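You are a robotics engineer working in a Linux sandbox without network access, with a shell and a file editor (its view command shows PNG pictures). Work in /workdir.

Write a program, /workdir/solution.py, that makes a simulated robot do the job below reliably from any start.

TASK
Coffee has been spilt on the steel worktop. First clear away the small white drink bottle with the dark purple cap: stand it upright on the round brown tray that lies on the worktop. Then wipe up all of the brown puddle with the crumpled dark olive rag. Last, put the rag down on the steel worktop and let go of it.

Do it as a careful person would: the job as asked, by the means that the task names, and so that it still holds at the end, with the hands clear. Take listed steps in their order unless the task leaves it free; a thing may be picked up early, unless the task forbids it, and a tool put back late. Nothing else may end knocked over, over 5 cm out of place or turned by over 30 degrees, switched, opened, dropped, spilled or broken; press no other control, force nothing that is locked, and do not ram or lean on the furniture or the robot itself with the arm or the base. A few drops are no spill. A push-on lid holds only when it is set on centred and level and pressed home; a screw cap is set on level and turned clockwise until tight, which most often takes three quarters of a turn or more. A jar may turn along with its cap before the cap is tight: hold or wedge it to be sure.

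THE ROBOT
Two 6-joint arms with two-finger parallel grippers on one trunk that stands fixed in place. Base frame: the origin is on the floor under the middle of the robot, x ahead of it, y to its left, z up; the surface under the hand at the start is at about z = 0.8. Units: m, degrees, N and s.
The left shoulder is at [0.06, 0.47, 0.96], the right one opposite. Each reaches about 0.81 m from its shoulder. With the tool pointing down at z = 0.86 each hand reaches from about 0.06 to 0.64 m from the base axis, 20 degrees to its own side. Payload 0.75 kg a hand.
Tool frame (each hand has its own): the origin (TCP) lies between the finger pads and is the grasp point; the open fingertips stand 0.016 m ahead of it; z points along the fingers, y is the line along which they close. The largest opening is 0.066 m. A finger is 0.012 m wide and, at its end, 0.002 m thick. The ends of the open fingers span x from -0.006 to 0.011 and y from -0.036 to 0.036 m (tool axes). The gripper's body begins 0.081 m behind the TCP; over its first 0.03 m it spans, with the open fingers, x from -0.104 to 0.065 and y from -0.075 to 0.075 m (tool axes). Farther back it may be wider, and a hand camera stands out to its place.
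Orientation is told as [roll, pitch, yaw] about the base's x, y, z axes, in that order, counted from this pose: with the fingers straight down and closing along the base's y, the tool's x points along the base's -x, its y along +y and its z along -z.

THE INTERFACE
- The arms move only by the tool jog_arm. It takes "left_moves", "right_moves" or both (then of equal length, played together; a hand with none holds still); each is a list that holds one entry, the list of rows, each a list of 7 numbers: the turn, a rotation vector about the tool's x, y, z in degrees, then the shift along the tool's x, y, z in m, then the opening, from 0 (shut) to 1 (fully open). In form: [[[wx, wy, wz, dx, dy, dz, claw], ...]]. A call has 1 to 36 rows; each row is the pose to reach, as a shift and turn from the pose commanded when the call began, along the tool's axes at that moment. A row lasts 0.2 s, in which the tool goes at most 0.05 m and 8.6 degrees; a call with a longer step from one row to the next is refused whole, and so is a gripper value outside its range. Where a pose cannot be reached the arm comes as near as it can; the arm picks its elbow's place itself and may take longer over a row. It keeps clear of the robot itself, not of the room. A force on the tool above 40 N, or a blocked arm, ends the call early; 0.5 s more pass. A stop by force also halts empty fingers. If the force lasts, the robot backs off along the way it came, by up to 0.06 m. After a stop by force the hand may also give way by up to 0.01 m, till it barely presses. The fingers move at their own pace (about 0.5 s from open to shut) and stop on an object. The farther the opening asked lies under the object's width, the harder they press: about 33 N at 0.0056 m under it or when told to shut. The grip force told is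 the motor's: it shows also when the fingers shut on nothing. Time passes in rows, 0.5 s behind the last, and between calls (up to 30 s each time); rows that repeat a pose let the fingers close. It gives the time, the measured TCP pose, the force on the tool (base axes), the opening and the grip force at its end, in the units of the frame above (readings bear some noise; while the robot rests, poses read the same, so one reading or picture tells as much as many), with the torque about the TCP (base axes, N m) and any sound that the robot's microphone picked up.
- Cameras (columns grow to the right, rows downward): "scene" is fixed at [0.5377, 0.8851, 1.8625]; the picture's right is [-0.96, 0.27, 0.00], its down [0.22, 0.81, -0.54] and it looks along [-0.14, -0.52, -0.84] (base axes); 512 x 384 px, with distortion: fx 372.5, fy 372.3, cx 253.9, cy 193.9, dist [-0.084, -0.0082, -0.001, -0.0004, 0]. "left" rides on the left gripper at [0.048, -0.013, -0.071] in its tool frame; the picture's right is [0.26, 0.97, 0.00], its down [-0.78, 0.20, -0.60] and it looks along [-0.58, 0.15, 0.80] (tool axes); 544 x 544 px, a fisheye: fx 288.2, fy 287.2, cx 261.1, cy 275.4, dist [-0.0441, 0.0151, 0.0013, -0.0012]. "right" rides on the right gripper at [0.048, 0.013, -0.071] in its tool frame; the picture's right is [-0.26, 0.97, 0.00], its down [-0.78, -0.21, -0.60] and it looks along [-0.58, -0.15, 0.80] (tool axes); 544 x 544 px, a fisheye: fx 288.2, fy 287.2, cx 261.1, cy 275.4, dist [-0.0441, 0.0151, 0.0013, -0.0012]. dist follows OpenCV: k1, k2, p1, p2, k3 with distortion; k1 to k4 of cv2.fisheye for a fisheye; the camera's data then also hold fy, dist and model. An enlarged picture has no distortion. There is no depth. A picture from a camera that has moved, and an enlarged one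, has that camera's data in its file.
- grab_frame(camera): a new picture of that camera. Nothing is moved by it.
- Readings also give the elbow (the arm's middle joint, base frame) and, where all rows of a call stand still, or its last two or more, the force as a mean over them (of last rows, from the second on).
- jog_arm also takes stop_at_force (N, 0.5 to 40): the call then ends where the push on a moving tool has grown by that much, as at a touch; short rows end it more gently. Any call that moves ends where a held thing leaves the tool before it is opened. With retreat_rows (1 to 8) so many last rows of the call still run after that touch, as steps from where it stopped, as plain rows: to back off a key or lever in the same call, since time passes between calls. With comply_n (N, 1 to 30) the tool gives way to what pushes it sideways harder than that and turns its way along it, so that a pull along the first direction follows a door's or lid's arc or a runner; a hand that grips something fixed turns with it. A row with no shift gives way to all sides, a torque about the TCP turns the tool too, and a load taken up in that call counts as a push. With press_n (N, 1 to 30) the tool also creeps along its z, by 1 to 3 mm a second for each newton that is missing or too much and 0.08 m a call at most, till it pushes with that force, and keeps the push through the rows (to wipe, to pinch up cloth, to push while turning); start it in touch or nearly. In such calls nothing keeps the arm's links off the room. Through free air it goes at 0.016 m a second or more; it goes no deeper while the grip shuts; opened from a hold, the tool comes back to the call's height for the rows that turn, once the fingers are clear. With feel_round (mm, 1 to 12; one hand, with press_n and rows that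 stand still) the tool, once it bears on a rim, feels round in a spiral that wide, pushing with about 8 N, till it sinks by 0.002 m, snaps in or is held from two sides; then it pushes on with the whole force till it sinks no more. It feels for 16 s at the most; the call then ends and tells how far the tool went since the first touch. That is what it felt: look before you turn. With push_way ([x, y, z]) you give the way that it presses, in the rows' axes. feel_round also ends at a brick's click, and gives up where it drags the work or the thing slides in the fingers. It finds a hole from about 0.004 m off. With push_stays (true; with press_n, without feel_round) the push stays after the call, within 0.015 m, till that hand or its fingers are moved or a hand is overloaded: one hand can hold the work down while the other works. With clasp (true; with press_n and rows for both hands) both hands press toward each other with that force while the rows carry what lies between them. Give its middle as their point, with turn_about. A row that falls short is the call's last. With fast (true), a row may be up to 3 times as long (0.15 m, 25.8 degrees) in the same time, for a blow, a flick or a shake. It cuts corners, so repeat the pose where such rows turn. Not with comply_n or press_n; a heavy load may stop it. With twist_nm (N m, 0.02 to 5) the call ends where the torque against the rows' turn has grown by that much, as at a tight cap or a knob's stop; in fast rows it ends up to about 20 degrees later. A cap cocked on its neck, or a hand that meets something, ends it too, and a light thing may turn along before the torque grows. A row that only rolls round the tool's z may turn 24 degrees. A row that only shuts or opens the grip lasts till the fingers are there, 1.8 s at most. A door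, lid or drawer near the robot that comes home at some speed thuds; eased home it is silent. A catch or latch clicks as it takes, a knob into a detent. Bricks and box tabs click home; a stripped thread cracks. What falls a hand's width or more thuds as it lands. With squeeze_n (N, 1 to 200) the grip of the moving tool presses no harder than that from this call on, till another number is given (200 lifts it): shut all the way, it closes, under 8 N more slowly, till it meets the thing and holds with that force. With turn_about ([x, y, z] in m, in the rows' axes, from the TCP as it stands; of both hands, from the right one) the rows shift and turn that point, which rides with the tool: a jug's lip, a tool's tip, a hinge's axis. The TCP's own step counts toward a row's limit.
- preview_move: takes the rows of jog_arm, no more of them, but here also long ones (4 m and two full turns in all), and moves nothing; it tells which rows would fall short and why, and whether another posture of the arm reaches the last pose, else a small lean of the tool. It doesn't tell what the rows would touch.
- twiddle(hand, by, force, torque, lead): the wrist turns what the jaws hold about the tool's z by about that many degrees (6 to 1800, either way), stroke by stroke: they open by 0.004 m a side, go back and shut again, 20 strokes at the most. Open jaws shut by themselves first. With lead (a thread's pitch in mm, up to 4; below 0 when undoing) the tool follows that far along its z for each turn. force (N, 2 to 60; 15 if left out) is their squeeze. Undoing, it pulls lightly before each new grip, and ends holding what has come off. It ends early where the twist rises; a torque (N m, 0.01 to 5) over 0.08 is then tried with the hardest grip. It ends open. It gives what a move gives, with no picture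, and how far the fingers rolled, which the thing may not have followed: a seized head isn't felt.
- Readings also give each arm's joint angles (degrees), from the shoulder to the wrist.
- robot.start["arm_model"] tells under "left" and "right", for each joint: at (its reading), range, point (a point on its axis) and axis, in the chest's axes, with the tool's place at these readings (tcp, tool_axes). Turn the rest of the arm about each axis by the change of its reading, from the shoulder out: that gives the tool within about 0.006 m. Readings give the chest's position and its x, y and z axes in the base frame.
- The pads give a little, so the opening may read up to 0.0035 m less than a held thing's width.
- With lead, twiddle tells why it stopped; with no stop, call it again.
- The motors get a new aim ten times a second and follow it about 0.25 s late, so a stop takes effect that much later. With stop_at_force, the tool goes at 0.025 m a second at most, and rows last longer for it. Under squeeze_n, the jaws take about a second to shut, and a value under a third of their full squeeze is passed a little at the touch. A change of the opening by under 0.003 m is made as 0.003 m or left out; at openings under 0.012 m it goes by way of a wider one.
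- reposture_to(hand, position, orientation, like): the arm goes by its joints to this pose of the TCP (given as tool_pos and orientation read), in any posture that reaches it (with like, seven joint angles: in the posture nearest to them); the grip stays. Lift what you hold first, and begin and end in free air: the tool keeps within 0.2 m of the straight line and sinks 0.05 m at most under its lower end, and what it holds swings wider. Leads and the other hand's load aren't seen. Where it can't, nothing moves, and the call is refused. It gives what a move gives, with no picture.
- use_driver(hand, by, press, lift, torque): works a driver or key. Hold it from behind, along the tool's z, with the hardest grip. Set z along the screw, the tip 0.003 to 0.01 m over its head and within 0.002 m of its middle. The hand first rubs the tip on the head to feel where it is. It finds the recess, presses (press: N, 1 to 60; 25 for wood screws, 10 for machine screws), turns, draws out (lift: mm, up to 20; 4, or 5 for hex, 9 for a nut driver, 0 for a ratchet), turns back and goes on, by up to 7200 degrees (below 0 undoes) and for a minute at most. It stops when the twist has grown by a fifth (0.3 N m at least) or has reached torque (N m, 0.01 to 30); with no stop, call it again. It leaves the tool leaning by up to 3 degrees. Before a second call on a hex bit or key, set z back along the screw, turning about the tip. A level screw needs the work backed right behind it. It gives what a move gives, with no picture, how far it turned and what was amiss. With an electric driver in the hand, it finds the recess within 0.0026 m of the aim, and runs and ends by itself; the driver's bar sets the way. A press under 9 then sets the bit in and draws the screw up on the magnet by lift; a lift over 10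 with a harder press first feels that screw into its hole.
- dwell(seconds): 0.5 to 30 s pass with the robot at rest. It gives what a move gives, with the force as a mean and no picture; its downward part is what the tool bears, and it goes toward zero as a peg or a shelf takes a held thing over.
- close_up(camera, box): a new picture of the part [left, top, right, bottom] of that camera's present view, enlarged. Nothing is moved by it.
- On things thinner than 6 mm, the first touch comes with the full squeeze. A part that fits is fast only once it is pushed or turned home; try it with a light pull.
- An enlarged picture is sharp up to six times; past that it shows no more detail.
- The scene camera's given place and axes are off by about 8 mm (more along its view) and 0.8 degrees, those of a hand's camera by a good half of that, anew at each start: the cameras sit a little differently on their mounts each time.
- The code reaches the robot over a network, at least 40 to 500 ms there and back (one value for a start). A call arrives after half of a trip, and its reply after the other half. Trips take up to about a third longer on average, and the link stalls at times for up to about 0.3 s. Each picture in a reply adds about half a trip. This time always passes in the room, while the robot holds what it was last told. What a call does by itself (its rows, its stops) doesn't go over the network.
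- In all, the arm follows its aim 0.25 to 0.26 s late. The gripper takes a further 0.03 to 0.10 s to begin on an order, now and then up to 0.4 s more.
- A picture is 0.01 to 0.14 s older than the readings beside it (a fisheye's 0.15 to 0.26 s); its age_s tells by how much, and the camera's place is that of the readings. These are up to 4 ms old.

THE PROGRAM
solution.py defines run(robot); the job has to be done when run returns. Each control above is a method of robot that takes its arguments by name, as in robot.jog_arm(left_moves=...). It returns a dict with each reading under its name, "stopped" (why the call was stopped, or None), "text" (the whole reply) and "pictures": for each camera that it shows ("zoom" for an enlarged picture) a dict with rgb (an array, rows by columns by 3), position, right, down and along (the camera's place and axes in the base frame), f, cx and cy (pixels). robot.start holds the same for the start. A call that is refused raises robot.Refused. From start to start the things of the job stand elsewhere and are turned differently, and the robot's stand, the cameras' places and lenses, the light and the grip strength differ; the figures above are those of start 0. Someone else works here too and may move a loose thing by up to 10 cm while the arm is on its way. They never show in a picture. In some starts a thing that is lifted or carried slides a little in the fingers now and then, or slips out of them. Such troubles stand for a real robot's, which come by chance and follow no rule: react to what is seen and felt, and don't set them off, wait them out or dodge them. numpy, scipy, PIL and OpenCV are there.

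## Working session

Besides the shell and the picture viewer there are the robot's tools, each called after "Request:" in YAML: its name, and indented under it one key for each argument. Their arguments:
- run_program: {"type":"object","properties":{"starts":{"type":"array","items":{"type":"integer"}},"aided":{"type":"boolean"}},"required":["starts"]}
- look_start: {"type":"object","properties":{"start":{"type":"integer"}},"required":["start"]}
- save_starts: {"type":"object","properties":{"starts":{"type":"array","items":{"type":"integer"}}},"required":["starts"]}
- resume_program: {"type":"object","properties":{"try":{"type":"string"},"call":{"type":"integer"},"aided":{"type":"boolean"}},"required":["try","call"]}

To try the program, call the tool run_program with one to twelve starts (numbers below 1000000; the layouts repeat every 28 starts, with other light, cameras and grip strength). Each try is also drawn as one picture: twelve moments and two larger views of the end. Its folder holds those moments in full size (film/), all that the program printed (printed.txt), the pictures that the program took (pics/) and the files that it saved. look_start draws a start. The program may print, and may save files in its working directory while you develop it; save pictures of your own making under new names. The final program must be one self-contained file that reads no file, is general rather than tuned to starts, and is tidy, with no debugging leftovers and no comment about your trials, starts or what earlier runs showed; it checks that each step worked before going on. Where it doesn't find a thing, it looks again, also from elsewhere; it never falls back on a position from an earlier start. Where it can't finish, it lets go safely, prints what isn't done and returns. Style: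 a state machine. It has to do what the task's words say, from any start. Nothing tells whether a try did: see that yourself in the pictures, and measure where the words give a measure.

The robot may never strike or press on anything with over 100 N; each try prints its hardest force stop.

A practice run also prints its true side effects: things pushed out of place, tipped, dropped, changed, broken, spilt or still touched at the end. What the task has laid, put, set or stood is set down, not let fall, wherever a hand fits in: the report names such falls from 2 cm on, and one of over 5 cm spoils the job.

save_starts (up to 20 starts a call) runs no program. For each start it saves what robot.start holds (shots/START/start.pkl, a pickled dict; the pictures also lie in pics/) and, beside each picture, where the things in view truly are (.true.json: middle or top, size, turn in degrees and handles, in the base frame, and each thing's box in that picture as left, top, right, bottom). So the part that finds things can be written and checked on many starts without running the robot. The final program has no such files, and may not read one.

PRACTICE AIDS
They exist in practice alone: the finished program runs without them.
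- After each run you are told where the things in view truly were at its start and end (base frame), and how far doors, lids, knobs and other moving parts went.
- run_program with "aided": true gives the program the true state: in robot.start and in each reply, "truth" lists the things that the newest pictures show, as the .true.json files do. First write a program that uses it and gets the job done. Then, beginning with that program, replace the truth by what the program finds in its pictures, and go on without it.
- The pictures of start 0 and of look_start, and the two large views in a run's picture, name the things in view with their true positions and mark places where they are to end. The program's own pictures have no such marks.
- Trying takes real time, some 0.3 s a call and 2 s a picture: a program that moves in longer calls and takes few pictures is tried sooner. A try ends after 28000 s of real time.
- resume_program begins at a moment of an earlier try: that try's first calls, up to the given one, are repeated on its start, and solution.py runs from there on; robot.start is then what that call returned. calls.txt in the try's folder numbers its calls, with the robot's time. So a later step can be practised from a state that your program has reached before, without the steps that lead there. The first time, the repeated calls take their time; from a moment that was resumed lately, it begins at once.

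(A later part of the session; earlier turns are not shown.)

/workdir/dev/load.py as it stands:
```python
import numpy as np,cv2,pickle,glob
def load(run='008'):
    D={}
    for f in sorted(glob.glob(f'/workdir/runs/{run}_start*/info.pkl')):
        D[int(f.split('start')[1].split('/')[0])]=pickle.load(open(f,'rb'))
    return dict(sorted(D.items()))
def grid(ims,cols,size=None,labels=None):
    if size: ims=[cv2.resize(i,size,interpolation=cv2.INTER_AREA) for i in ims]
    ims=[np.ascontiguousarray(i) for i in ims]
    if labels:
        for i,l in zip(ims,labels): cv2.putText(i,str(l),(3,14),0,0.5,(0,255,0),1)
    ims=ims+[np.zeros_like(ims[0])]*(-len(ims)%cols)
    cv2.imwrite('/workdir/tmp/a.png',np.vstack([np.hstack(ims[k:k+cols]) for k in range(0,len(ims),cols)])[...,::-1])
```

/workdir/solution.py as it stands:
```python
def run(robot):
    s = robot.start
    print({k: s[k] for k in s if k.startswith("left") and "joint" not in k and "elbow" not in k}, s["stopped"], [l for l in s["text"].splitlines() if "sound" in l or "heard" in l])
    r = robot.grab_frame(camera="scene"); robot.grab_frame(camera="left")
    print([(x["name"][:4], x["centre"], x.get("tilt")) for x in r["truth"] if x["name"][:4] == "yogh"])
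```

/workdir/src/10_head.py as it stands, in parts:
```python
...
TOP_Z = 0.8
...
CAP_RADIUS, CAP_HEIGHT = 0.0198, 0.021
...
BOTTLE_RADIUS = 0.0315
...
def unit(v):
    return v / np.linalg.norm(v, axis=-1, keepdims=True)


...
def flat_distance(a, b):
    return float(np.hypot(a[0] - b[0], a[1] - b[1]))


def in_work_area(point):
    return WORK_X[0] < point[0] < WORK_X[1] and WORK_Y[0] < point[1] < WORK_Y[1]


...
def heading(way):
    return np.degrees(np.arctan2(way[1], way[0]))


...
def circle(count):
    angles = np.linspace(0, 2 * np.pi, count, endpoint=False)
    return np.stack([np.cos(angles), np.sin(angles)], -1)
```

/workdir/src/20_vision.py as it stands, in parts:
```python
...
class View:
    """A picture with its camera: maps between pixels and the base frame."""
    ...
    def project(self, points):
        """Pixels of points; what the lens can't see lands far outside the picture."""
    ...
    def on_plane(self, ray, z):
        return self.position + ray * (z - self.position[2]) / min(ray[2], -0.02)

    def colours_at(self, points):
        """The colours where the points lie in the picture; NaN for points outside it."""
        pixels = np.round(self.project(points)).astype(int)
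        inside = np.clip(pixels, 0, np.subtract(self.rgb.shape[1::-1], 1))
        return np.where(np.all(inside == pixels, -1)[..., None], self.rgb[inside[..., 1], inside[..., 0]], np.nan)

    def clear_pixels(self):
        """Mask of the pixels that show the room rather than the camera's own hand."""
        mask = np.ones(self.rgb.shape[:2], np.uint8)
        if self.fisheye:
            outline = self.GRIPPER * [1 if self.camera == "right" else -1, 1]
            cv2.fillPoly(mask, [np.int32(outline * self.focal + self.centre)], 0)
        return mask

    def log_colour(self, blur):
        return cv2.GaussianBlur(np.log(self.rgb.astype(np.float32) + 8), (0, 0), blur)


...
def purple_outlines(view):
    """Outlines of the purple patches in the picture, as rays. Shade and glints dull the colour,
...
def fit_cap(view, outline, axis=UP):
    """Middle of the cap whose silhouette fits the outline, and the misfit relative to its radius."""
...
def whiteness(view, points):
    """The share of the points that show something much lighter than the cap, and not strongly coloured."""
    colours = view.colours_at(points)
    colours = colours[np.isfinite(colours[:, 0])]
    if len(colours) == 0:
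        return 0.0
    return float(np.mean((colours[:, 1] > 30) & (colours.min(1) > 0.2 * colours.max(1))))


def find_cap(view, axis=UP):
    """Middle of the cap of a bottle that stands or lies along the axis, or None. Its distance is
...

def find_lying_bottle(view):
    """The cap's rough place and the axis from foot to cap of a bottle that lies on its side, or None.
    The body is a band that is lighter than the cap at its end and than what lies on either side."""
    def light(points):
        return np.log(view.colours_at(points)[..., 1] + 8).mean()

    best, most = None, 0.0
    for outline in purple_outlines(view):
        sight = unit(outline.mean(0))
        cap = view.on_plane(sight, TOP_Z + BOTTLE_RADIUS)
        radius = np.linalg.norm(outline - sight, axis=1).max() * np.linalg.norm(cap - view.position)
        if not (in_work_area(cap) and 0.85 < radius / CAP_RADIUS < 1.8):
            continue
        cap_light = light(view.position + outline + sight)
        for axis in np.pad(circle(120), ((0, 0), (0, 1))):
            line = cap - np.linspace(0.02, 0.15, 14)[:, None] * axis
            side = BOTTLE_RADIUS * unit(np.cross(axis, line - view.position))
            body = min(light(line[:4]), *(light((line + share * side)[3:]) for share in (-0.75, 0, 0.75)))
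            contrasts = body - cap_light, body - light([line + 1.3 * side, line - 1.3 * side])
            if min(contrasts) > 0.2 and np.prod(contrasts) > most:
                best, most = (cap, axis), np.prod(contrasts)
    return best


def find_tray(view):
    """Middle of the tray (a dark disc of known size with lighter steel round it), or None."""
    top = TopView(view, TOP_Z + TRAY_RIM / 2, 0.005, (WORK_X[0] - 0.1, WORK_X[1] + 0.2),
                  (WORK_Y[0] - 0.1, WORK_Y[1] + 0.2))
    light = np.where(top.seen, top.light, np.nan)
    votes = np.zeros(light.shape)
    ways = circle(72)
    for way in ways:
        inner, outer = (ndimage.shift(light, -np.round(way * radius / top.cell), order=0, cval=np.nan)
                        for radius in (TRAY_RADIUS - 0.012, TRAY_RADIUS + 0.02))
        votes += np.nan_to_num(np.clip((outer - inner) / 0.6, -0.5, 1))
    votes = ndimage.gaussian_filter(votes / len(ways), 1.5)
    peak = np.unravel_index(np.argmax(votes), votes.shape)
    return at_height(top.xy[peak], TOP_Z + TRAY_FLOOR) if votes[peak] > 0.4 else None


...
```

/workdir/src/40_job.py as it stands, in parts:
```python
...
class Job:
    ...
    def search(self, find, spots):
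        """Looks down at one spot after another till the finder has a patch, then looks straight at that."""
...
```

```bash
cd /workdir; cp tmp/final_v1.py solution.py; cat > dev/t_113.py <<'E'
import sys,glob,json
exec(open('/workdir/dev/load.py').read())
exec(open('/workdir/src/10_head.py').read()+open('/workdir/src/20_vision.py').read())
def loadpic(f):
    p=json.load(open(f[:-4]+'.json')); p['rgb']=cv2.imread(f)[...,::-1]; return View(p,f.split('_')[-1][:-4])
if __name__=='__main__':
  for f in sorted(glob.glob(f'/workdir/runs/{sys.argv[1]}/pics/*.png')):
    if int(f.split('/')[-1][:3])<int(sys.argv[2]): continue
    v=loadpic(f); c=find_cap(v); l=find_lying_bottle(v) if v.camera!='scene' else None
    print(f.split('/')[-1], 'up',None if c is None else c.round(3), 'lying',None if l is None else (l[0].round(3),round(heading(l[1]))), len(purple_outlines(v)))
E
python3 dev/t_113.py 027_start113 28
```

```text
028_left.png up None lying (array([ 0.548, -0.264,  0.832]), -60) 7
032_right.png up None lying (array([ 0.588, -0.218,  0.832]), -54) 11
039_right.png up None lying (array([ 0.571, -0.227,  0.832]), -153) 7
045_right.png up None lying (array([ 0.571, -0.233,  0.832]), 147) 5
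049_right.png up None lying (array([ 0.573, -0.242,  0.832]), 159) 3
057_right.png up None lying (array([ 0.573, -0.24 ,  0.832]), 150) 3
086_left.png up None lying None 6
087_scene.png up None lying None 10
091_right.png up None lying None 11
092_scene.png up None lying None 10
095_left.png up None lying (array([ 0.328, -0.187,  0.832]), 51) 6
099_right.png up None lying None 9
100_scene.png up [ 0.345 -0.347  0.95 ] lying None 12
102_right.png up None lying None 5
107_left.png up None lying None 7
108_scene.png up None lying None 13
111_right.png up None lying None 12
112_scene.png up [0.33  0.012 0.948] lying None 12
115_left.png up None lying (array([ 0.37 , -0.214,  0.832]), 174) 8
119_left.png up None lying None 6
120_scene.png up [0.313 0.179 0.94 ] lying None 15
122_left.png up None lying (array([ 0.343, -0.174,  0.832]), -159) 10
125_left.png up None lying None 9
126_scene.png up [0.291 0.369 0.928] lying None 12
128_left.png up None lying (array([0.45 , 0.086, 0.832]), 108) 6
131_left.png up None lying None 5
132_scene.png up None lying None 12
135_right.png up None lying None 10
136_scene.png up [ 0.313 -0.155  0.912] lying None 12
139_left.png up None lying (array([ 0.399, -0.244,  0.832]), 171) 17
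143_left.png up None lying (array([ 0.355, -0.21 ,  0.832]), 180) 9
146_right.png up None lying None 11
147_scene.png up [0.283 0.349 0.926] lying None 15
150_left.png up None lying (array([0.454, 0.078, 0.832]), 93) 5
```

```bash
cd /workdir; cat dev/rimdrop.py; cat dev/t_lying.py; python3 - <<'E'
import glob,re
for f in sorted(glob.glob('/workdir/runs/*/trace.txt')):
    L=open(f).read().splitlines()
    for i,l in enumerate(L):
        if 'left the tool' in l and ' l n' in l:
            m=re.search(r'\] (\[.*?\]) (\[.*?\]) F',l); pos,ori=eval(m[1]),eval(m[2])
            nxt=next((x for x in L[i:] if "'yogh'" in x),None)
            y=eval(re.search(r"\('yogh', (\[.*?\], \w+)\)",nxt)[1]) if nxt else None
            print(f.split('/')[3],pos,ori,re.search(r'row \d+',l)[0],re.search(r' n\d+',l)[0],y, None if not y else [round(y[0][k]-pos[k],3) for k in (0,1)])
E
```

```text
# dev: lets go of the bottle once, over the tray's rim (needs aided)
_carry, _dropped = Job.carry_bottle, False
def _drop(self):
    global _dropped
    if _dropped: return _carry(self)
    _dropped = True
    hand = self.carrier
    truth = {x["name"][:4]: np.array(x["centre"]) for x in self.robot.start["truth"] if "centre" in x}
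    rng = np.random.default_rng(int(abs(hand.position[0]) * 1e4))
    off = rng.uniform(-0.028, -0.012) if rng.random() < 0.5 else rng.uniform(-0.006, 0.01)
    bottle, tray = truth["yogh"], truth["serv"]
    to = hand.position + unit(at_height(tray - bottle, 0)) * (flat_distance(tray, bottle) - TRAY_RADIUS - off)
    hand.settle(at_height(hand.position, self.cap_z + LIFT), within=0.008, pace=0.016)
    hand.move(at_height(to, self.cap_z + LIFT), pace=0.016)
    print("drop at", round(off, 3), hand.position[2] - self.cap_z)
    hand.grip(1.0)
    return self.recover_bottle
_drop.__name__ = "carry_bottle"
Job.carry_bottle = _drop
import sys,pickle,glob,re,time
exec(open('/workdir/dev/load.py').read())
exec(open('/workdir/src/10_head.py').read()+open('/workdir/src/20_vision.py').read().replace("best, most = (cap, axis), np.prod(contrasts)","best, most = (cap, axis), np.prod(contrasts); global MOST; MOST=(*contrasts,radius/CAP_RADIUS)"))
for d in sorted(sum([glob.glob(f'/workdir/runs/{r}*') for r in sys.argv[1:]],[])):
    V,_=pickle.load(open(d+'/views.pkl','rb')); T=open(d+'/trace.txt').read()
    for n,st,c,p in V[:22]:
        if c=='scene' or 'bottle' not in st and 'cap' not in st: continue
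        m=re.search(rf"\n  {n} grab_frame .*?'yogh', (\[.*?\]), (\d+)",T)
        if m and m.group(2)=='0' and st!='find_bottle': continue
        MOST=0
        v=View(p,c); t=time.time(); r=find_lying_bottle(v); t=time.time()-t; u=find_cap(v)
        mid=np.array(eval(m.group(1))) if m else None
        print(d[-11:],n,c[0],st[:8],m and m.group(2),'up',None if u is None else u.round(3),'ly',None if r is None else (r[0].round(3),round(np.degrees(np.arctan2(r[1][1],r[1][0]))),'miderr',None if mid is None else (r[0]-0.087*r[1]-mid).round(3), find_cap(v,r[1]) is not None),np.round(MOST,2),f'{t:.1f}s')
009_start16 [0.4571, -0.0747, 1.0168] [0.3, -39.6, -53.5] row 7  n7 ([0.461, -0.078, 0.893], 0) [0.004, -0.003]
012_start42 [0.4685, 0.1957, 1.0258] [0.2, -41.5, -34.7] row 6  n7 ([0.465, 0.162, 0.898], 0) [-0.004, -0.034]
016_start46 [0.3995, -0.0806, 1.0199] [-0.2, -43.2, -58.2] row 3  n3 ([0.412, -0.075, 0.893], 0) [0.012, 0.006]
016_start9 [0.41, -0.123, 1.002] [-0.3, -51.1, -59.5] row 1  n3 ([0.402, -0.124, 0.893], 0) [-0.008, -0.001]
018_start50 [0.4742, -0.0608, 1.0342] [0.5, -52.3, -51.8] row 3  n3 ([0.47, -0.066, 0.893], 0) [-0.004, -0.005]
018_start52 [0.4204, -0.0654, 1.0343] [0.1, -47.7, -56.3] row 3  n3 ([0.411, -0.083, 0.893], 0) [-0.009, -0.018]
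019_start57 [0.4982, 0.0947, 1.0296] [-1.2, -49.5, -39.3] row 7  n8 ([0.488, 0.061, 0.898], 0) [-0.01, -0.034]
019_start58 [0.4232, -0.0587, 1.0417] [-0.2, -48.2, -55.6] row 3  n3 ([0.436, -0.05, 0.893], 0) [0.013, 0.009]
022_start71 [0.4248, -0.1235, 1.0108] [0.5, -54.7, -59.1] row 5  n5 ([0.413, -0.126, 0.893], 0) [-0.012, -0.003]
022_start72 [0.4849, 0.0152, 1.0379] [-0.2, -57.9, -46.8] row 5  n8 ([0.449, -0.049, 0.893], 0) [-0.036, -0.064]
023_start70 [0.4299, 0.0492, 1.0354] [-0.3, -42.0, -53.9] row 8  n8 ([0.403, -0.074, 0.831], 90) [-0.027, -0.123]
024_start79 [0.4501, 0.0477, 1.0333] [-1.1, -50.5, -46.7] row 6  n8 ([0.436, 0.008, 0.898], 0) [-0.014, -0.04]
024_start84 [0.4159, -0.0513, 1.0215] [0.1, -42.6, -55.6] row 3  n3 ([0.414, -0.054, 0.893], 0) [-0.002, -0.003]
025_start80 [0.4603, 0.013, 1.0312] [-1.2, -46.6, -48.0] row 8  n8 ([0.45, -0.007, 0.893], 0) [-0.01, -0.02]
```

```bash
cd /workdir; python3 - <<'E'
import glob,re,collections
c=collections.Counter()
for f in sorted(glob.glob('/workdir/runs/0[12]*/trace.txt')):
    L=open(f).read().splitlines(); st=None; cam=None
    for l in L:
        if l.startswith('=='): st=l[3:]
        m=re.search(r"grab_frame \{'camera': '(\w+)'",l)
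        if m: cam=m[1]
        if st=='find_bottle' and l.strip().startswith('find_cap'):
            c[cam,'None' not in l]+=1
            if cam=='scene' and 'None' not in l: print(f,l)
print(c)
E
cat > dev/lyingset.py <<'E'
import sys,pickle,glob,re,json
import numpy as np,cv2
def dataset(runs):
    out=[]
    for d in sorted(sum([glob.glob(f'/workdir/runs/{r}*') for r in runs],[])):
        try: V,_=pickle.load(open(d+'/views.pkl','rb'))
        except Exception: continue
        T=open(d+'/trace.txt').read(); last=None
        for n,st,c,p in V:
            m=re.search(rf"\n  {n} grab_frame .*?'yogh', (\[.*?\]), (\d+)",T)
            if m: last=(np.array(eval(m[1])),int(m[2]))
            if c=='scene' or st!='find_bottle' or last is None: continue
            out.append((d.split('/')[-1],n,c,p,last[0],last[1]>60,bool(m)))
    for f in sorted(glob.glob('/workdir/runs/027_start113/pics/*.png')):
        n=int(f.split('/')[-1][:3]); c=f.split('_')[-1][:-4]
        if c=='scene' or n<28 or 32<n<86: continue
        p=json.load(open(f[:-4]+'.json')); p['rgb']=cv2.imread(f)[...,::-1]
        out.append(('027_start113',n,c,p,np.array([0.516,-0.163,0.834] if n<60 else [0.473,-0.214,0.832]),True,True))
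    return out
E
cat > dev/t_lying2.py <<'E'
import sys
exec(open('/workdir/dev/load.py').read()); exec(open('/workdir/dev/lyingset.py').read())
exec(open('/workdir/src/10_head.py').read()+open('/workdir/src/20_vision.py').read().replace("#SCORE","; global MOST; MOST=most"))
from multiprocessing import Pool
D=dataset(sys.argv[1].split(','))
def job(i):
    global MOST; MOST=0
    d,n,c,p,mid,lying,inview=D[i]; v=View(p,c); r=find_lying_bottle(v)
    return r,MOST
with Pool(8) as P: R=P.map(job,range(len(D)))
ims=[];lab=[];cnt=Counter();good=[]
for (d,n,c,p,mid,lying,inview),(r,s) in zip(D,R):
    err=None if r is None else flat_distance(r[0]-0.087*r[1],mid)
    kind=('lying' if lying else 'upright', 'none' if r is None else 'ok' if err<0.045 and lying else 'wrong'); cnt[kind]+=1
    if kind==('lying','ok'): good.append(s)
    if kind not in(('lying','ok'),('upright','none')) and (lying or len(sys.argv)>2):
        v=View(p,c); im=np.ascontiguousarray(np.uint8(255*(v.rgb/255.)**0.8))
        if r is not None: a,b=v.project([r[0],r[0]-0.18*r[1]]).astype(int); cv2.line(im,tuple(map(int,a)),tuple(map(int,b)),(255,0,0),2)
        ims.append(cv2.resize(im,(300,300),interpolation=cv2.INTER_AREA)); lab.append(f'{d} {n} {kind[1]} {s:.2f}')
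print(cnt,np.round(sorted(good),2))
if ims: grid(ims[:30],6,None,lab[:30])
E
python3 dev/t_lying2.py 020,021,022,023
```

```text
/workdir/runs/016_start23/trace.txt      find_cap [ 0.3276 -0.1021  0.9775]
/workdir/runs/020_start67/trace.txt      find_cap [ 0.4389 -0.2089  0.963 ]
/workdir/runs/020_start67/trace.txt      find_cap [ 0.4389 -0.2082  0.9621]
/workdir/runs/020_start67/trace.txt      find_cap [ 0.4389 -0.2088  0.9628]
/workdir/runs/020_start67/trace.txt      find_cap [ 0.4394 -0.2091  0.9633]
/workdir/runs/020_start67/trace.txt      find_cap [ 0.4394 -0.209   0.9632]
/workdir/runs/020_start67/trace.txt      find_cap [ 0.4392 -0.209   0.9632]
/workdir/runs/020_start67/trace.txt      find_cap [ 0.4394 -0.2084  0.9626]
/workdir/runs/022_start62/trace.txt      find_cap [0.5009 0.0894 0.9812]
/workdir/runs/022_start65/trace.txt      find_cap [0.5306 0.0925 0.9773]
/workdir/runs/022_start69/trace.txt      find_cap [0.5743 0.1387 0.9767]
/workdir/runs/022_start72/trace.txt      find_cap [ 0.4499 -0.2666  0.9657]
/workdir/runs/023_start62/trace.txt      find_cap [0.5583 0.0902 0.9824]
/workdir/runs/023_start75/trace.txt      find_cap [0.5153 0.1436 0.9783]
/workdir/runs/023_start76/trace.txt      find_cap [0.5186 0.0511 0.9801]
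/workdir/runs/023_start77/trace.txt      find_cap [0.5503 0.117  0.9793]
Counter({('left', True): 190, ('left', False): 56, ('scene', False): 28, ('scene', True): 16, ('right', False): 14, ('right', True): 10})
Counter({('lying', 'ok'): 65, ('upright', 'none'): 39, ('lying', 'none'): 16, ('lying', 'wrong'): 11, ('upright', 'wrong'): 5}) [0 0 0 0 0 0 0 0 0 0 0 0 0 0 0 0 0 0 0 0 0 0 0 0 0 0 0 0 0 0 0 0 0 0 0 0 0
 0 0 0 0 0 0 0 0 0 0 0 0 0 0 0 0 0 0 0 0 0 0 0 0 0 0 0 0]
```

View /workdir/tmp/a.png

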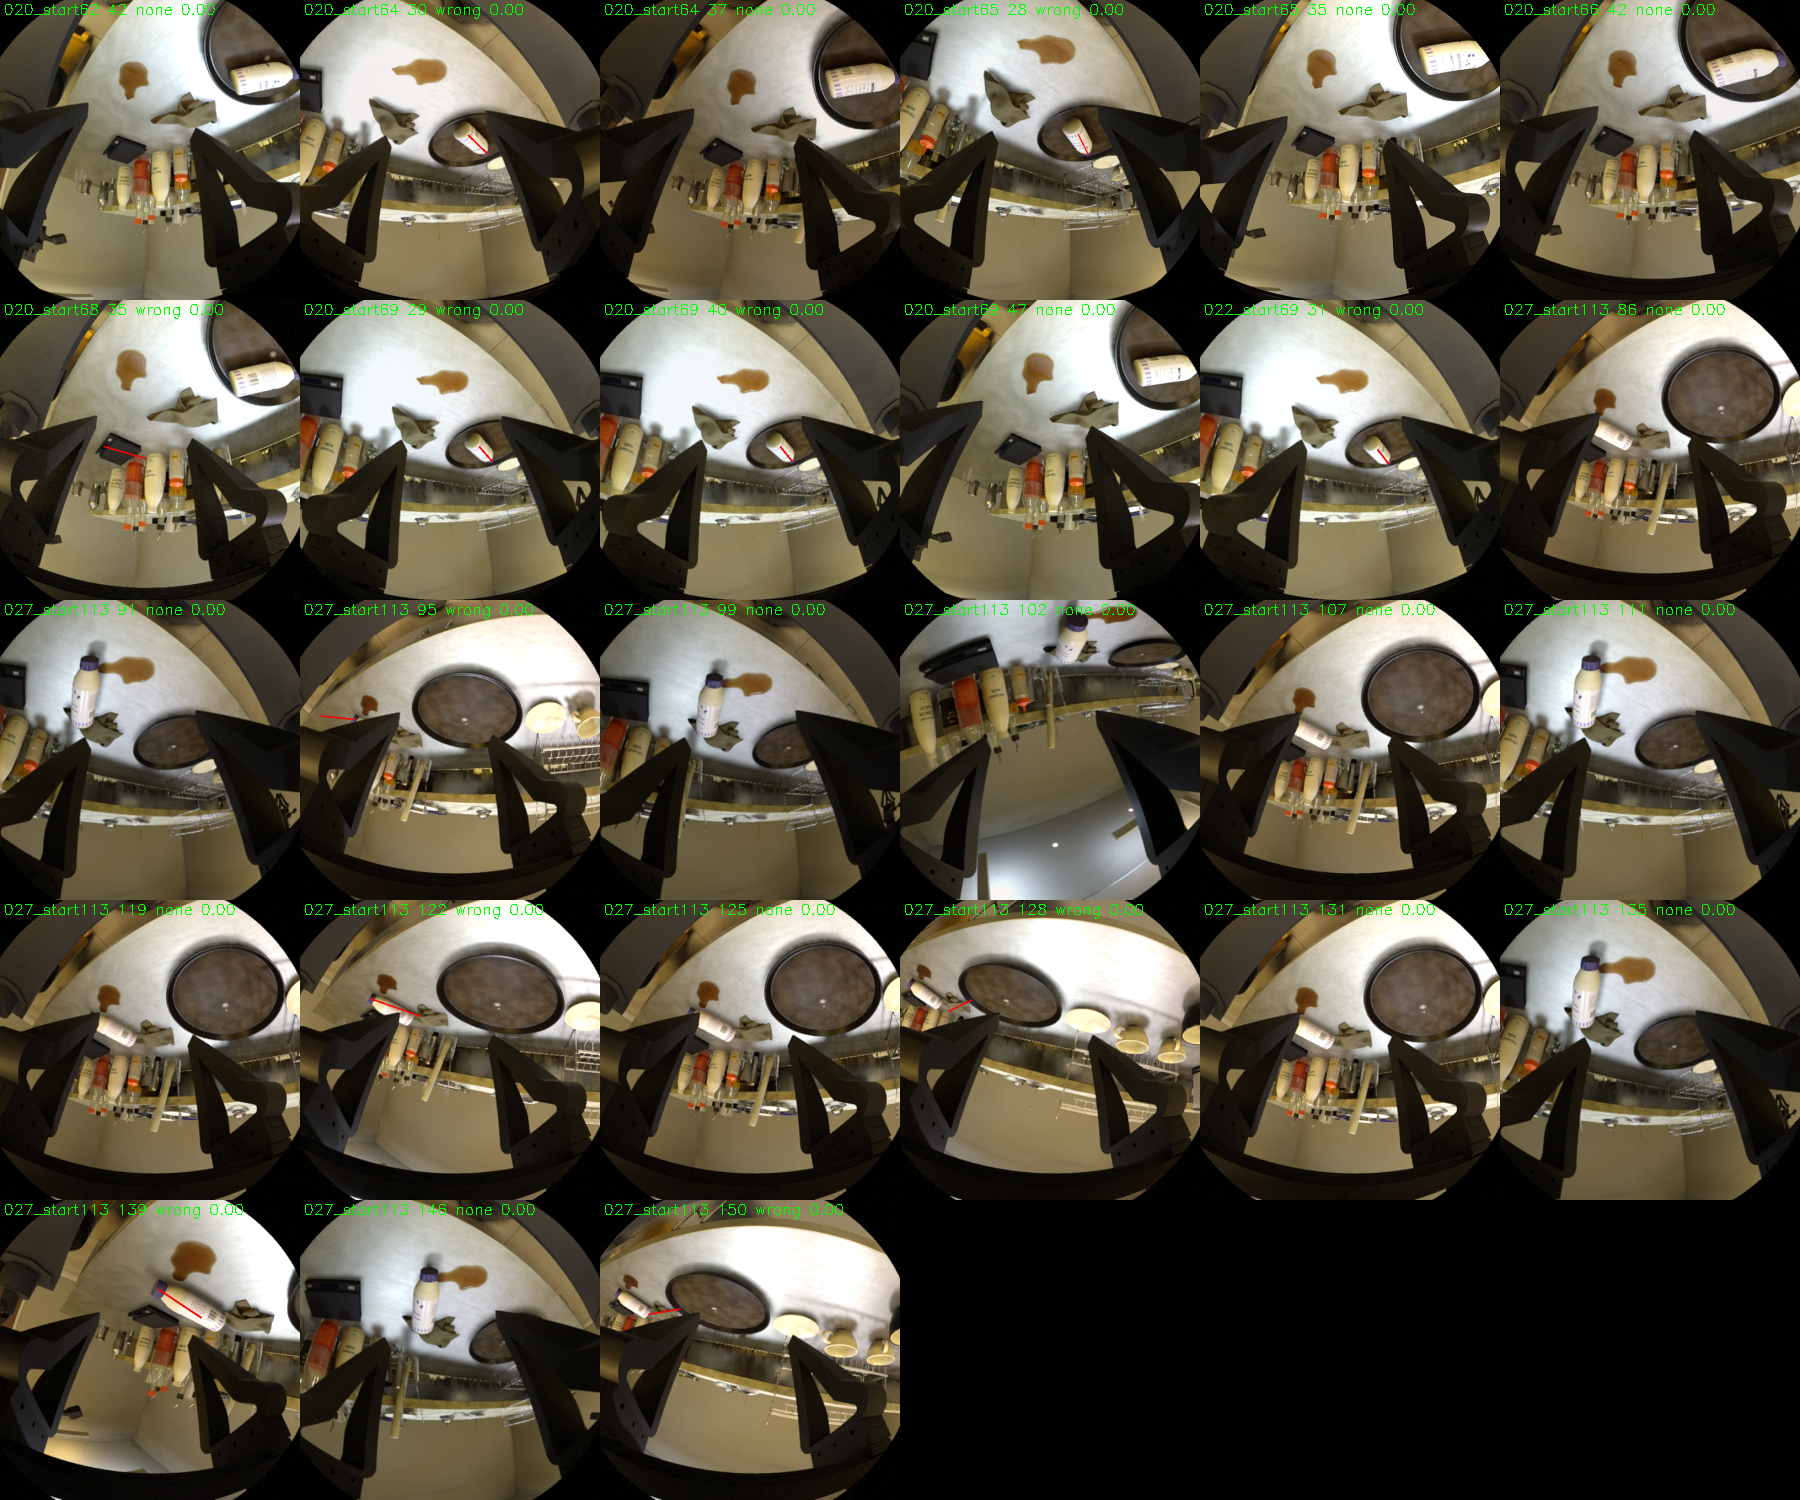

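```bash
cd /workdir; python3 - <<'E'
p='src/20_vision.py'; s=open(p).read()
a=s.index("def find_lying_bottle"); b=s.index("def find_tray")
s=s[:a]+'''def find_lying_bottle(view):
    """The cap's rough place and the axis from foot to cap of a bottle that lies on its side, or None.
    The body is a band that is lighter than the cap at its end, with an edge along either side."""
    colour = view.log_colour(0.8)
    axes = np.pad(circle(120), ((0, 0), (0, 1)))
    stations = np.linspace(0.02, 0.15, 14)
    radii = np.interp(stations, (CAP_HEIGHT / 2, 0.05), (CAP_RADIUS, BOTTLE_RADIUS))[:, None]
    best, most = None, 0.03
    for outline in purple_outlines(view):
        sight = unit(outline.mean(0))
        cap = view.on_plane(sight, TOP_Z + BOTTLE_RADIUS)
        radius = np.linalg.norm(outline - sight, axis=1).max() * np.linalg.norm(cap - view.position)
        if not (in_work_area(cap) and 0.85 < radius / CAP_RADIUS < 1.8):
            continue
        lines = cap - stations[:, None] * axes[:, None]
        sides = radii * unit(np.cross(axes[:, None], lines - view.position))
        inner, outer = (np.array([[view.sample(colour, lines + way * share * sides) for way in (1, -1)]
                                  for share in shares]) for shares in ((0.7, 0.85, 1.0), (1.0, 1.15, 1.3)))
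        edges = np.nan_to_num(np.linalg.norm(outer - inner, axis=-1)).max(0)
        edge = np.minimum(edges, 0.6).mean(-1).min(0)
        body = np.nan_to_num(np.concatenate([inner[0], [view.sample(colour, lines)]])[..., 1])
        cap_light = np.nanmedian(view.sample(colour, view.position + outline + sight)[:, 1])
        scores = edge * (np.percentile(body, 20, axis=(0, 2)) - cap_light)
        if scores.max() > most:
            best, most = (cap, axes[np.argmax(scores)]), scores.max()#SCORE
    return best


'''+s[b:]
a=s.index("    def colours_at"); b=s.index("    def clear_pixels")
s=s[:a]+'''    def sample(self, image, points):
        """The image's colours where the points lie in the picture; NaN for points outside it."""
        pixels = np.round(self.project(points)).astype(int)
        inside = np.clip(pixels, 0, np.subtract(self.rgb.shape[1::-1], 1))
        return np.where(np.all(inside == pixels, -1)[..., None], image[inside[..., 1], inside[..., 0]], np.nan)

'''+s[b:]
s=s.replace("view.colours_at(points)","view.sample(view.rgb, points)")
open(p,'w').write(s)
E
python3 dev/t_lying2.py 020,021,022,023 all
```

```text
Counter({('lying', 'ok'): 70, ('upright', 'none'): 32, ('lying', 'wrong'): 16, ('upright', 'wrong'): 12, ('lying', 'none'): 6}) [0.23 0.34 0.38 0.4  0.4  0.41 0.42 0.43 0.44 0.45 0.46 0.48 0.49 0.49
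 0.49 0.51 0.51 0.53 0.53 0.53 0.54 0.54 0.55 0.55 0.55 0.55 0.56 0.57
 0.58 0.58 0.58 0.58 0.6  0.6  0.61 0.62 0.62 0.63 0.63 0.64 0.64 0.64
 0.64 0.64 0.65 0.66 0.67 0.67 0.67 0.67 0.68 0.68 0.68 0.69 0.69 0.71
 0.71 0.71 0.72 0.74 0.74 0.74 0.75 0.75 0.75 0.76 0.76 0.78 0.81 0.82]<string>:315: RuntimeWarning: All-NaN slice encountered
<string>:315: RuntimeWarning: All-NaN slice encountered
<string>:315: RuntimeWarning: All-NaN slice encountered
<string>:315: RuntimeWarning: All-NaN slice encountered
```

View /workdir/tmp/a.png

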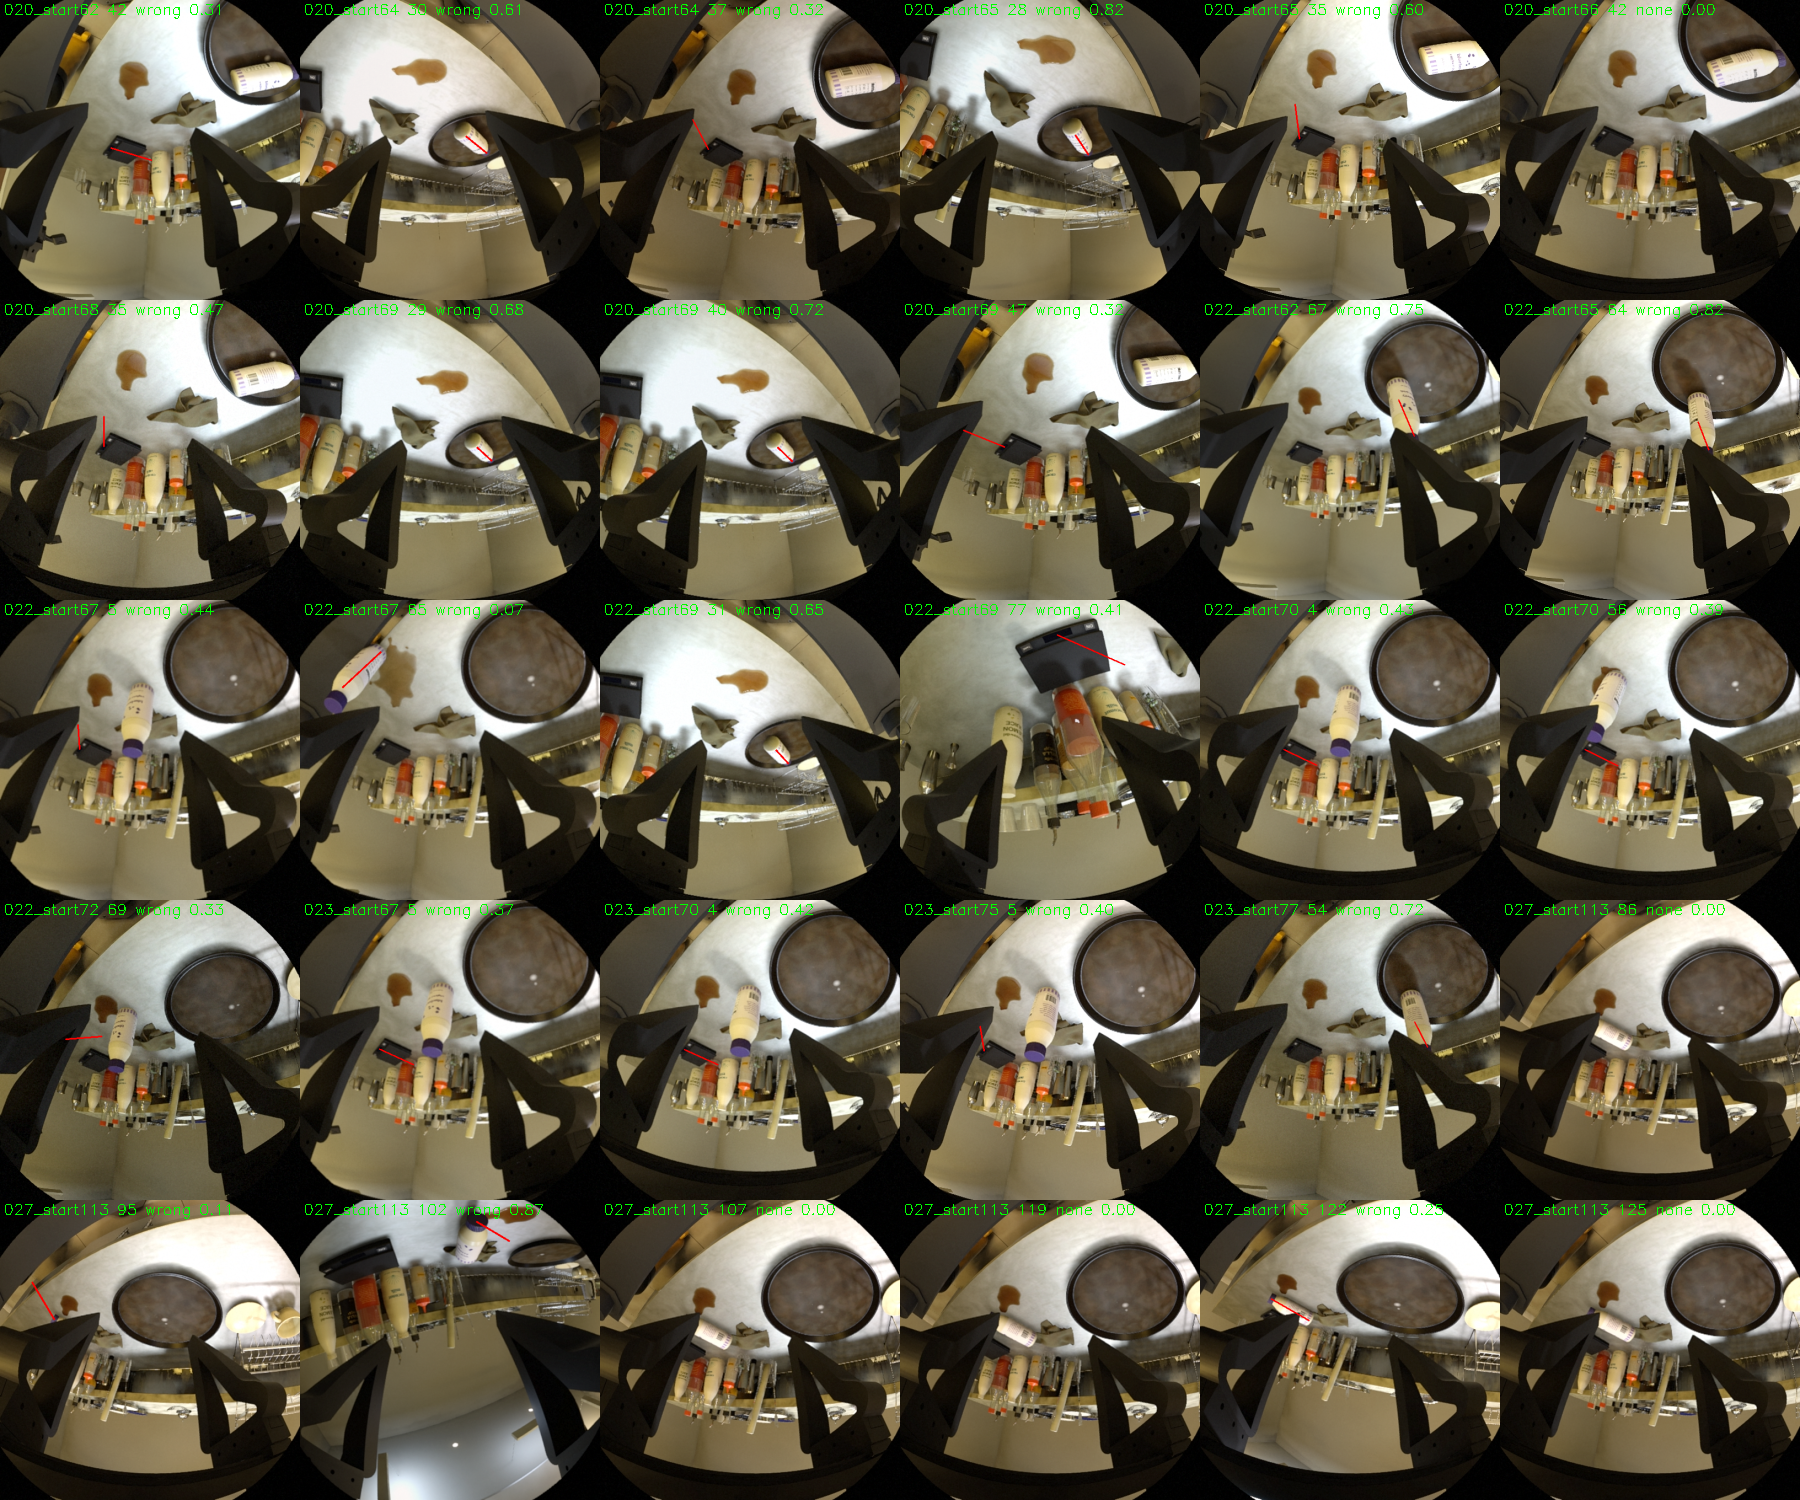

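```bash
cd /workdir; python3 - <<'E'
p='src/20_vision.py'; s=open(p).read()
a=s.index("        inner, outer = (np.array([[view.sample"); b=s.index("        if scores.max() > most:")
s=s[:a]+'''        bands = np.array([[view.sample(colour, lines + way * share * sides) for way in (1, -1)]
                          for share in (0.0, 0.7, 0.85, 1.0, 1.15, 1.3)])
        edges = np.nan_to_num(np.linalg.norm(bands[3:] - bands[1:4], axis=-1)).max(0)
        edge = np.minimum(np.percentile(edges, 35, axis=-1).min(0), 0.5)
        light = np.nan_to_num(bands[:2, ..., 1])
        body = np.minimum(light[0, 0, :, :3].min(-1), np.percentile(light, 20, axis=(0, 1, 3)))
        scores = edge * (body - np.median(view.sample(colour, view.position + outline + sight)[:, 1]))
'''+s[b:]
open(p,'w').write(s)
E
sed -i "s/print(cnt,np.round(sorted(good),2))/print(cnt,np.round(sorted(good),2)); print(lab)/" dev/t_lying2.py; python3 dev/t_lying2.py 020,021,022,023 all
```

```text
Counter({('lying', 'ok'): 68, ('upright', 'none'): 32, ('lying', 'wrong'): 18, ('upright', 'wrong'): 12, ('lying', 'none'): 6}) [0.11 0.12 0.18 0.23 0.24 0.24 0.3  0.3  0.34 0.41 0.42 0.42 0.43 0.44
 0.45 0.45 0.46 0.46 0.46 0.47 0.47 0.48 0.49 0.49 0.49 0.49 0.5  0.5
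 0.5  0.5  0.51 0.51 0.51 0.52 0.53 0.54 0.54 0.55 0.55 0.55 0.56 0.56
 0.56 0.57 0.57 0.57 0.57 0.58 0.58 0.58 0.6  0.6  0.6  0.61 0.61 0.61
 0.63 0.64 0.64 0.64 0.65 0.65 0.65 0.65 0.65 0.66 0.66 0.72]
['020_start62 42 wrong 0.24', '020_start64 26 wrong 0.71', '020_start64 30 wrong 0.52', '020_start64 37 wrong 0.27', '020_start65 28 wrong 0.69', '020_start65 35 wrong 0.31', '020_start66 42 none 0.00', '020_start68 35 wrong 0.22', '020_start69 29 wrong 0.53', '020_start69 40 wrong 0.61', '020_start69 47 wrong 0.17', '022_start62 67 wrong 0.34', '022_start65 64 wrong 0.37', '022_start67 5 wrong 0.41', '022_start67 65 wrong 0.04', '022_start69 31 wrong 0.58', '022_start69 77 wrong 0.25', '022_start70 4 wrong 0.44', '022_start70 56 wrong 0.43', '022_start72 69 wrong 0.15', '023_start67 5 wrong 0.34', '023_start70 4 wrong 0.44', '023_start75 5 wrong 0.23', '023_start75 29 wrong 0.59', '023_start77 54 wrong 0.23', '027_start113 86 none 0.00', '027_start113 95 wrong 0.08', '027_start113 107 none 0.00', '027_start113 119 none 0.00', '027_start113 122 wrong 0.32', '027_start113 125 none 0.00', '027_start113 128 wrong 0.38', '027_start113 131 none 0.00', '027_start113 139 wrong 0.58', '027_start113 143 wrong 0.15', '027_start113 150 wrong 0.28']
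```

```bash
cd /workdir; cat > dev/t_lying3.py <<'E'
import sys,warnings
exec(open('/workdir/dev/load.py').read()); exec(open('/workdir/dev/lyingset.py').read())
exec(open('/workdir/src/10_head.py').read()+open('/workdir/src/20_vision.py').read())
from multiprocessing import Pool
D=dataset(sys.argv[1].split(','))
def job(i):
    d,n,c,p,mid,lying,inview=D[i]; view=View(p,c); out=[]
    colour = view.log_colour(0.8)
    axes = np.pad(circle(120), ((0, 0), (0, 1)))
    stations = np.linspace(0.02, 0.15, 14)
    radii = np.interp(stations, (CAP_HEIGHT / 2, 0.05), (CAP_RADIUS, BOTTLE_RADIUS))[:, None]
    for outline in purple_outlines(view):
        sight = unit(outline.mean(0))
        cap = view.on_plane(sight, TOP_Z + BOTTLE_RADIUS)
        radius = np.linalg.norm(outline - sight, axis=1).max() * np.linalg.norm(cap - view.position)
        if not (in_work_area(cap) and 0.85 < radius / CAP_RADIUS < 1.8): continue
        lines = cap - stations[:, None] * axes[:, None]
        sides = radii * unit(np.cross(axes[:, None], lines - view.position))
        bands = np.array([[view.sample(colour, lines + way * share * sides) for way in (1, -1)] for share in (0.0, 0.7, 0.85, 1.0, 1.15, 1.3)])
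        edges = np.nan_to_num(np.linalg.norm(bands[3:] - bands[1:4], axis=-1)).max(0)
        edge = np.minimum(edges, 0.6).mean(-1).min(0)
        light = np.nan_to_num(bands[:2, ..., 1])
        cc=np.median(view.sample(colour, view.position + outline + sight),0)
        body = np.percentile(light, 20, axis=(0, 1, 3))
        scores = edge * (body - cc[1]); k=np.argmax(np.nan_to_num(scores))
        true=lying and flat_distance(cap-0.087*axes[k],mid)<0.03+0.1*np.linalg.norm(cap-view.position)
        out.append((d,n,bool(true),scores[k],edge[k],body[k]-cc[1],cc[0]+cc[2]-2*cc[1],cc[2]-cc[1],cc[1],fit_cap(view,outline,axes[k])[1],radius/CAP_RADIUS,np.linalg.norm(cap-view.position),body[k]))
    return out
with Pool(8) as P: R=sum(P.map(job,range(len(D))),[])
np.set_printoptions(precision=2,suppress=True,linewidth=160)
R=[r for r in R if r[3]>0.1]
print('score edge lighter magenta blue caplight misfit radius dist body')
for t in (True,False):
    A=np.array([r[3:] for r in R if r[2]==t]); print(t,len(A)); print(np.percentile(A,[0,5,25,50,75,95,100],axis=0))
for r in R:
    if not r[2] and r[6]>0.15: print(r[:2],np.array(r[3:]))
E
python3 dev/t_lying3.py 020,021,022,023
```

```text
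score edge lighter magenta blue caplight misfit radius dist body
True 213
[[ 0.23  0.28  0.52  0.01 -0.04  3.41  0.03  0.88  0.32  4.52]
 [ 0.37  0.34  0.85  0.36  0.2   3.8   0.04  0.99  0.33  5.01]
 [ 0.53  0.53  0.99  0.45  0.29  4.08  0.06  1.08  0.37  5.2 ]
 [ 0.62  0.6   1.1   0.51  0.33  4.17  0.09  1.13  0.45  5.29]
 [ 0.69  0.6   1.19  0.57  0.36  4.3   0.18  1.18  0.49  5.35]
 [ 0.77  0.6   1.32  0.64  0.47  4.45  0.24  1.29  0.64  5.47]
 [ 0.84  0.6   1.68  0.77  0.56  4.57  0.27  1.76  0.72  5.55]]
False 60
[[ 0.1   0.16  0.39  0.1  -0.05  2.28  0.04  0.86  0.33  3.1 ]
 [ 0.16  0.17  0.66  0.14 -0.01  2.4   0.14  0.89  0.35  3.28]
 [ 0.36  0.37  0.88  0.24  0.21  2.57  0.21  0.99  0.45  3.56]
 [ 0.41  0.39  1.05  0.29  0.27  2.71  0.25  1.1   0.64  4.17]
 [ 0.66  0.47  1.66  0.45  0.3   3.44  0.35  1.26  0.7   5.01]
 [ 0.76  0.6   1.92  0.59  0.34  4.29  0.44  1.47  0.81  5.34]
 [ 0.86  0.6   1.94  0.64  0.38  4.55  0.45  1.71  0.83  5.39]]
('020_start62', 42) [0.31 0.37 0.84 0.23 0.25 2.69 0.27 0.92 0.64 3.53]
('020_start65', 35) [0.58 0.32 1.8  0.29 0.28 2.6  0.28 1.12 0.6  4.4 ]
('020_start68', 35) [0.46 0.33 1.37 0.32 0.32 2.61 0.23 1.03 0.64 3.98]
('020_start69', 29) [0.68 0.6  1.14 0.55 0.38 4.19 0.24 1.07 0.81 5.33]
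('020_start69', 29) [0.4  0.4  1.01 0.31 0.34 2.55 0.45 1.29 0.45 3.56]
('020_start69', 29) [0.61 0.6  1.01 0.45 0.34 4.33 0.19 1.12 0.81 5.34]
('020_start69', 29) [0.41 0.41 1.   0.3  0.33 2.55 0.44 1.37 0.45 3.56]
('020_start69', 29) [0.63 0.6  1.05 0.4  0.28 4.29 0.18 1.23 0.81 5.34]
('020_start69', 40) [0.67 0.6  1.12 0.5  0.36 4.25 0.25 1.02 0.81 5.37]
('020_start69', 40) [0.4  0.39 1.03 0.28 0.32 2.54 0.45 1.26 0.45 3.57]
('020_start69', 40) [0.71 0.6  1.18 0.5  0.34 4.21 0.24 1.13 0.8  5.39]
('020_start69', 40) [0.4  0.39 1.03 0.28 0.32 2.54 0.43 1.37 0.45 3.57]
('020_start69', 40) [0.73 0.6  1.22 0.51 0.34 4.17 0.21 1.22 0.8  5.39]
('020_start69', 47) [0.31 0.17 1.81 0.33 0.27 2.57 0.25 0.87 0.65 4.38]
('020_start69', 47) [0.32 0.18 1.79 0.38 0.29 2.59 0.22 1.11 0.65 4.38]
('022_start62', 67) [0.67 0.38 1.77 0.48 0.25 3.44 0.28 0.86 0.57 5.21]
('022_start62', 67) [0.67 0.38 1.75 0.44 0.22 3.46 0.27 0.95 0.57 5.21]
('022_start62', 67) [0.75 0.43 1.74 0.43 0.21 3.47 0.26 1.03 0.57 5.21]
('022_start65', 64) [0.82 0.42 1.93 0.62 0.31 3.2  0.23 1.03 0.64 5.13]
('022_start65', 64) [0.76 0.39 1.94 0.59 0.28 3.2  0.23 1.13 0.64 5.14]
('022_start65', 64) [0.74 0.38 1.94 0.58 0.28 3.2  0.22 1.21 0.64 5.14]
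('022_start67', 5) [0.44 0.29 1.49 0.22 0.18 2.64 0.21 0.89 0.71 4.13]
('022_start69', 31) [0.64 0.6  1.06 0.4  0.28 4.24 0.26 1.08 0.83 5.3 ]
('022_start69', 31) [0.39 0.39 1.   0.31 0.34 2.6  0.44 1.37 0.45 3.6 ]
('022_start69', 31) [0.68 0.6  1.13 0.41 0.27 4.18 0.25 1.23 0.83 5.31]
('022_start69', 31) [0.39 0.39 1.   0.31 0.33 2.6  0.43 1.47 0.45 3.6 ]
('022_start69', 31) [0.63 0.6  1.04 0.4  0.29 4.29 0.2  1.31 0.83 5.34]
('022_start69', 77) [0.41 0.34 1.21 0.26 0.29 2.61 0.39 1.45 0.33 3.82]
('022_start69', 77) [0.41 0.33 1.25 0.26 0.29 2.62 0.38 1.5  0.33 3.87]
('022_start69', 77) [0.39 0.31 1.24 0.23 0.28 2.64 0.36 1.71 0.33 3.87]
('022_start70', 4) [0.43 0.49 0.89 0.25 0.26 2.63 0.21 0.97 0.7  3.52]
('022_start70', 25) [0.37 0.48 0.79 0.21 0.2  2.85 0.21 1.05 0.7  3.63]
('022_start70', 56) [0.39 0.47 0.84 0.28 0.26 2.75 0.15 0.9  0.7  3.59]
('022_start72', 28) [0.32 0.38 0.84 0.24 0.24 2.42 0.37 1.16 0.39 3.27]
('022_start72', 28) [0.31 0.38 0.8  0.19 0.21 2.45 0.36 1.31 0.39 3.25]
('022_start72', 38) [0.29 0.36 0.8  0.16 0.19 2.31 0.34 1.29 0.38 3.1 ]
('023_start67', 5) [0.37 0.44 0.84 0.19 0.18 2.63 0.23 0.89 0.71 3.47]
('023_start70', 4) [0.42 0.49 0.87 0.23 0.25 2.64 0.18 0.88 0.7  3.52]
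('023_start70', 24) [0.35 0.47 0.76 0.25 0.21 2.78 0.2  0.99 0.7  3.54]
('023_start70', 27) [0.4  0.4  1.   0.25 0.27 2.41 0.42 1.37 0.4  3.41]
('023_start70', 27) [0.41 0.41 1.01 0.26 0.26 2.4  0.41 1.47 0.4  3.41]
('023_start73', 26) [0.42 0.37 1.13 0.26 0.22 2.57 0.25 0.96 0.77 3.7 ]
('023_start74', 27) [0.33 0.39 0.85 0.27 0.28 2.49 0.33 1.01 0.46 3.34]
('023_start74', 27) [0.36 0.39 0.93 0.24 0.26 2.51 0.42 1.49 0.45 3.44]
('023_start75', 5) [0.41 0.44 0.93 0.27 0.21 2.72 0.18 0.9  0.71 3.66]
('023_start77', 24) [0.38 0.23 1.64 0.19 0.18 2.66 0.29 1.06 0.76 4.3 ]
('023_start77', 54) [0.72 0.4  1.79 0.64 0.3  3.16 0.26 1.   0.67 4.95]
('023_start77', 54) [0.69 0.39 1.79 0.59 0.26 3.17 0.25 1.07 0.67 4.97]
('023_start77', 54) [0.66 0.37 1.78 0.57 0.25 3.18 0.23 1.18 0.66 4.96]
('027_start113', 95) [0.1  0.17 0.62 0.53 0.3  4.02 0.2  0.91 0.62 4.64]
('027_start113', 95) [0.11 0.16 0.64 0.54 0.29 3.98 0.18 0.94 0.62 4.63]
('027_start113', 95) [0.11 0.17 0.66 0.54 0.29 3.98 0.17 0.99 0.62 4.64]
('027_start113', 102) [0.86 0.45 1.92 0.44 0.17 3.05 0.04 1.17 0.35 4.97]
('027_start113', 102) [0.84 0.44 1.92 0.45 0.17 3.05 0.04 1.21 0.35 4.97]
```

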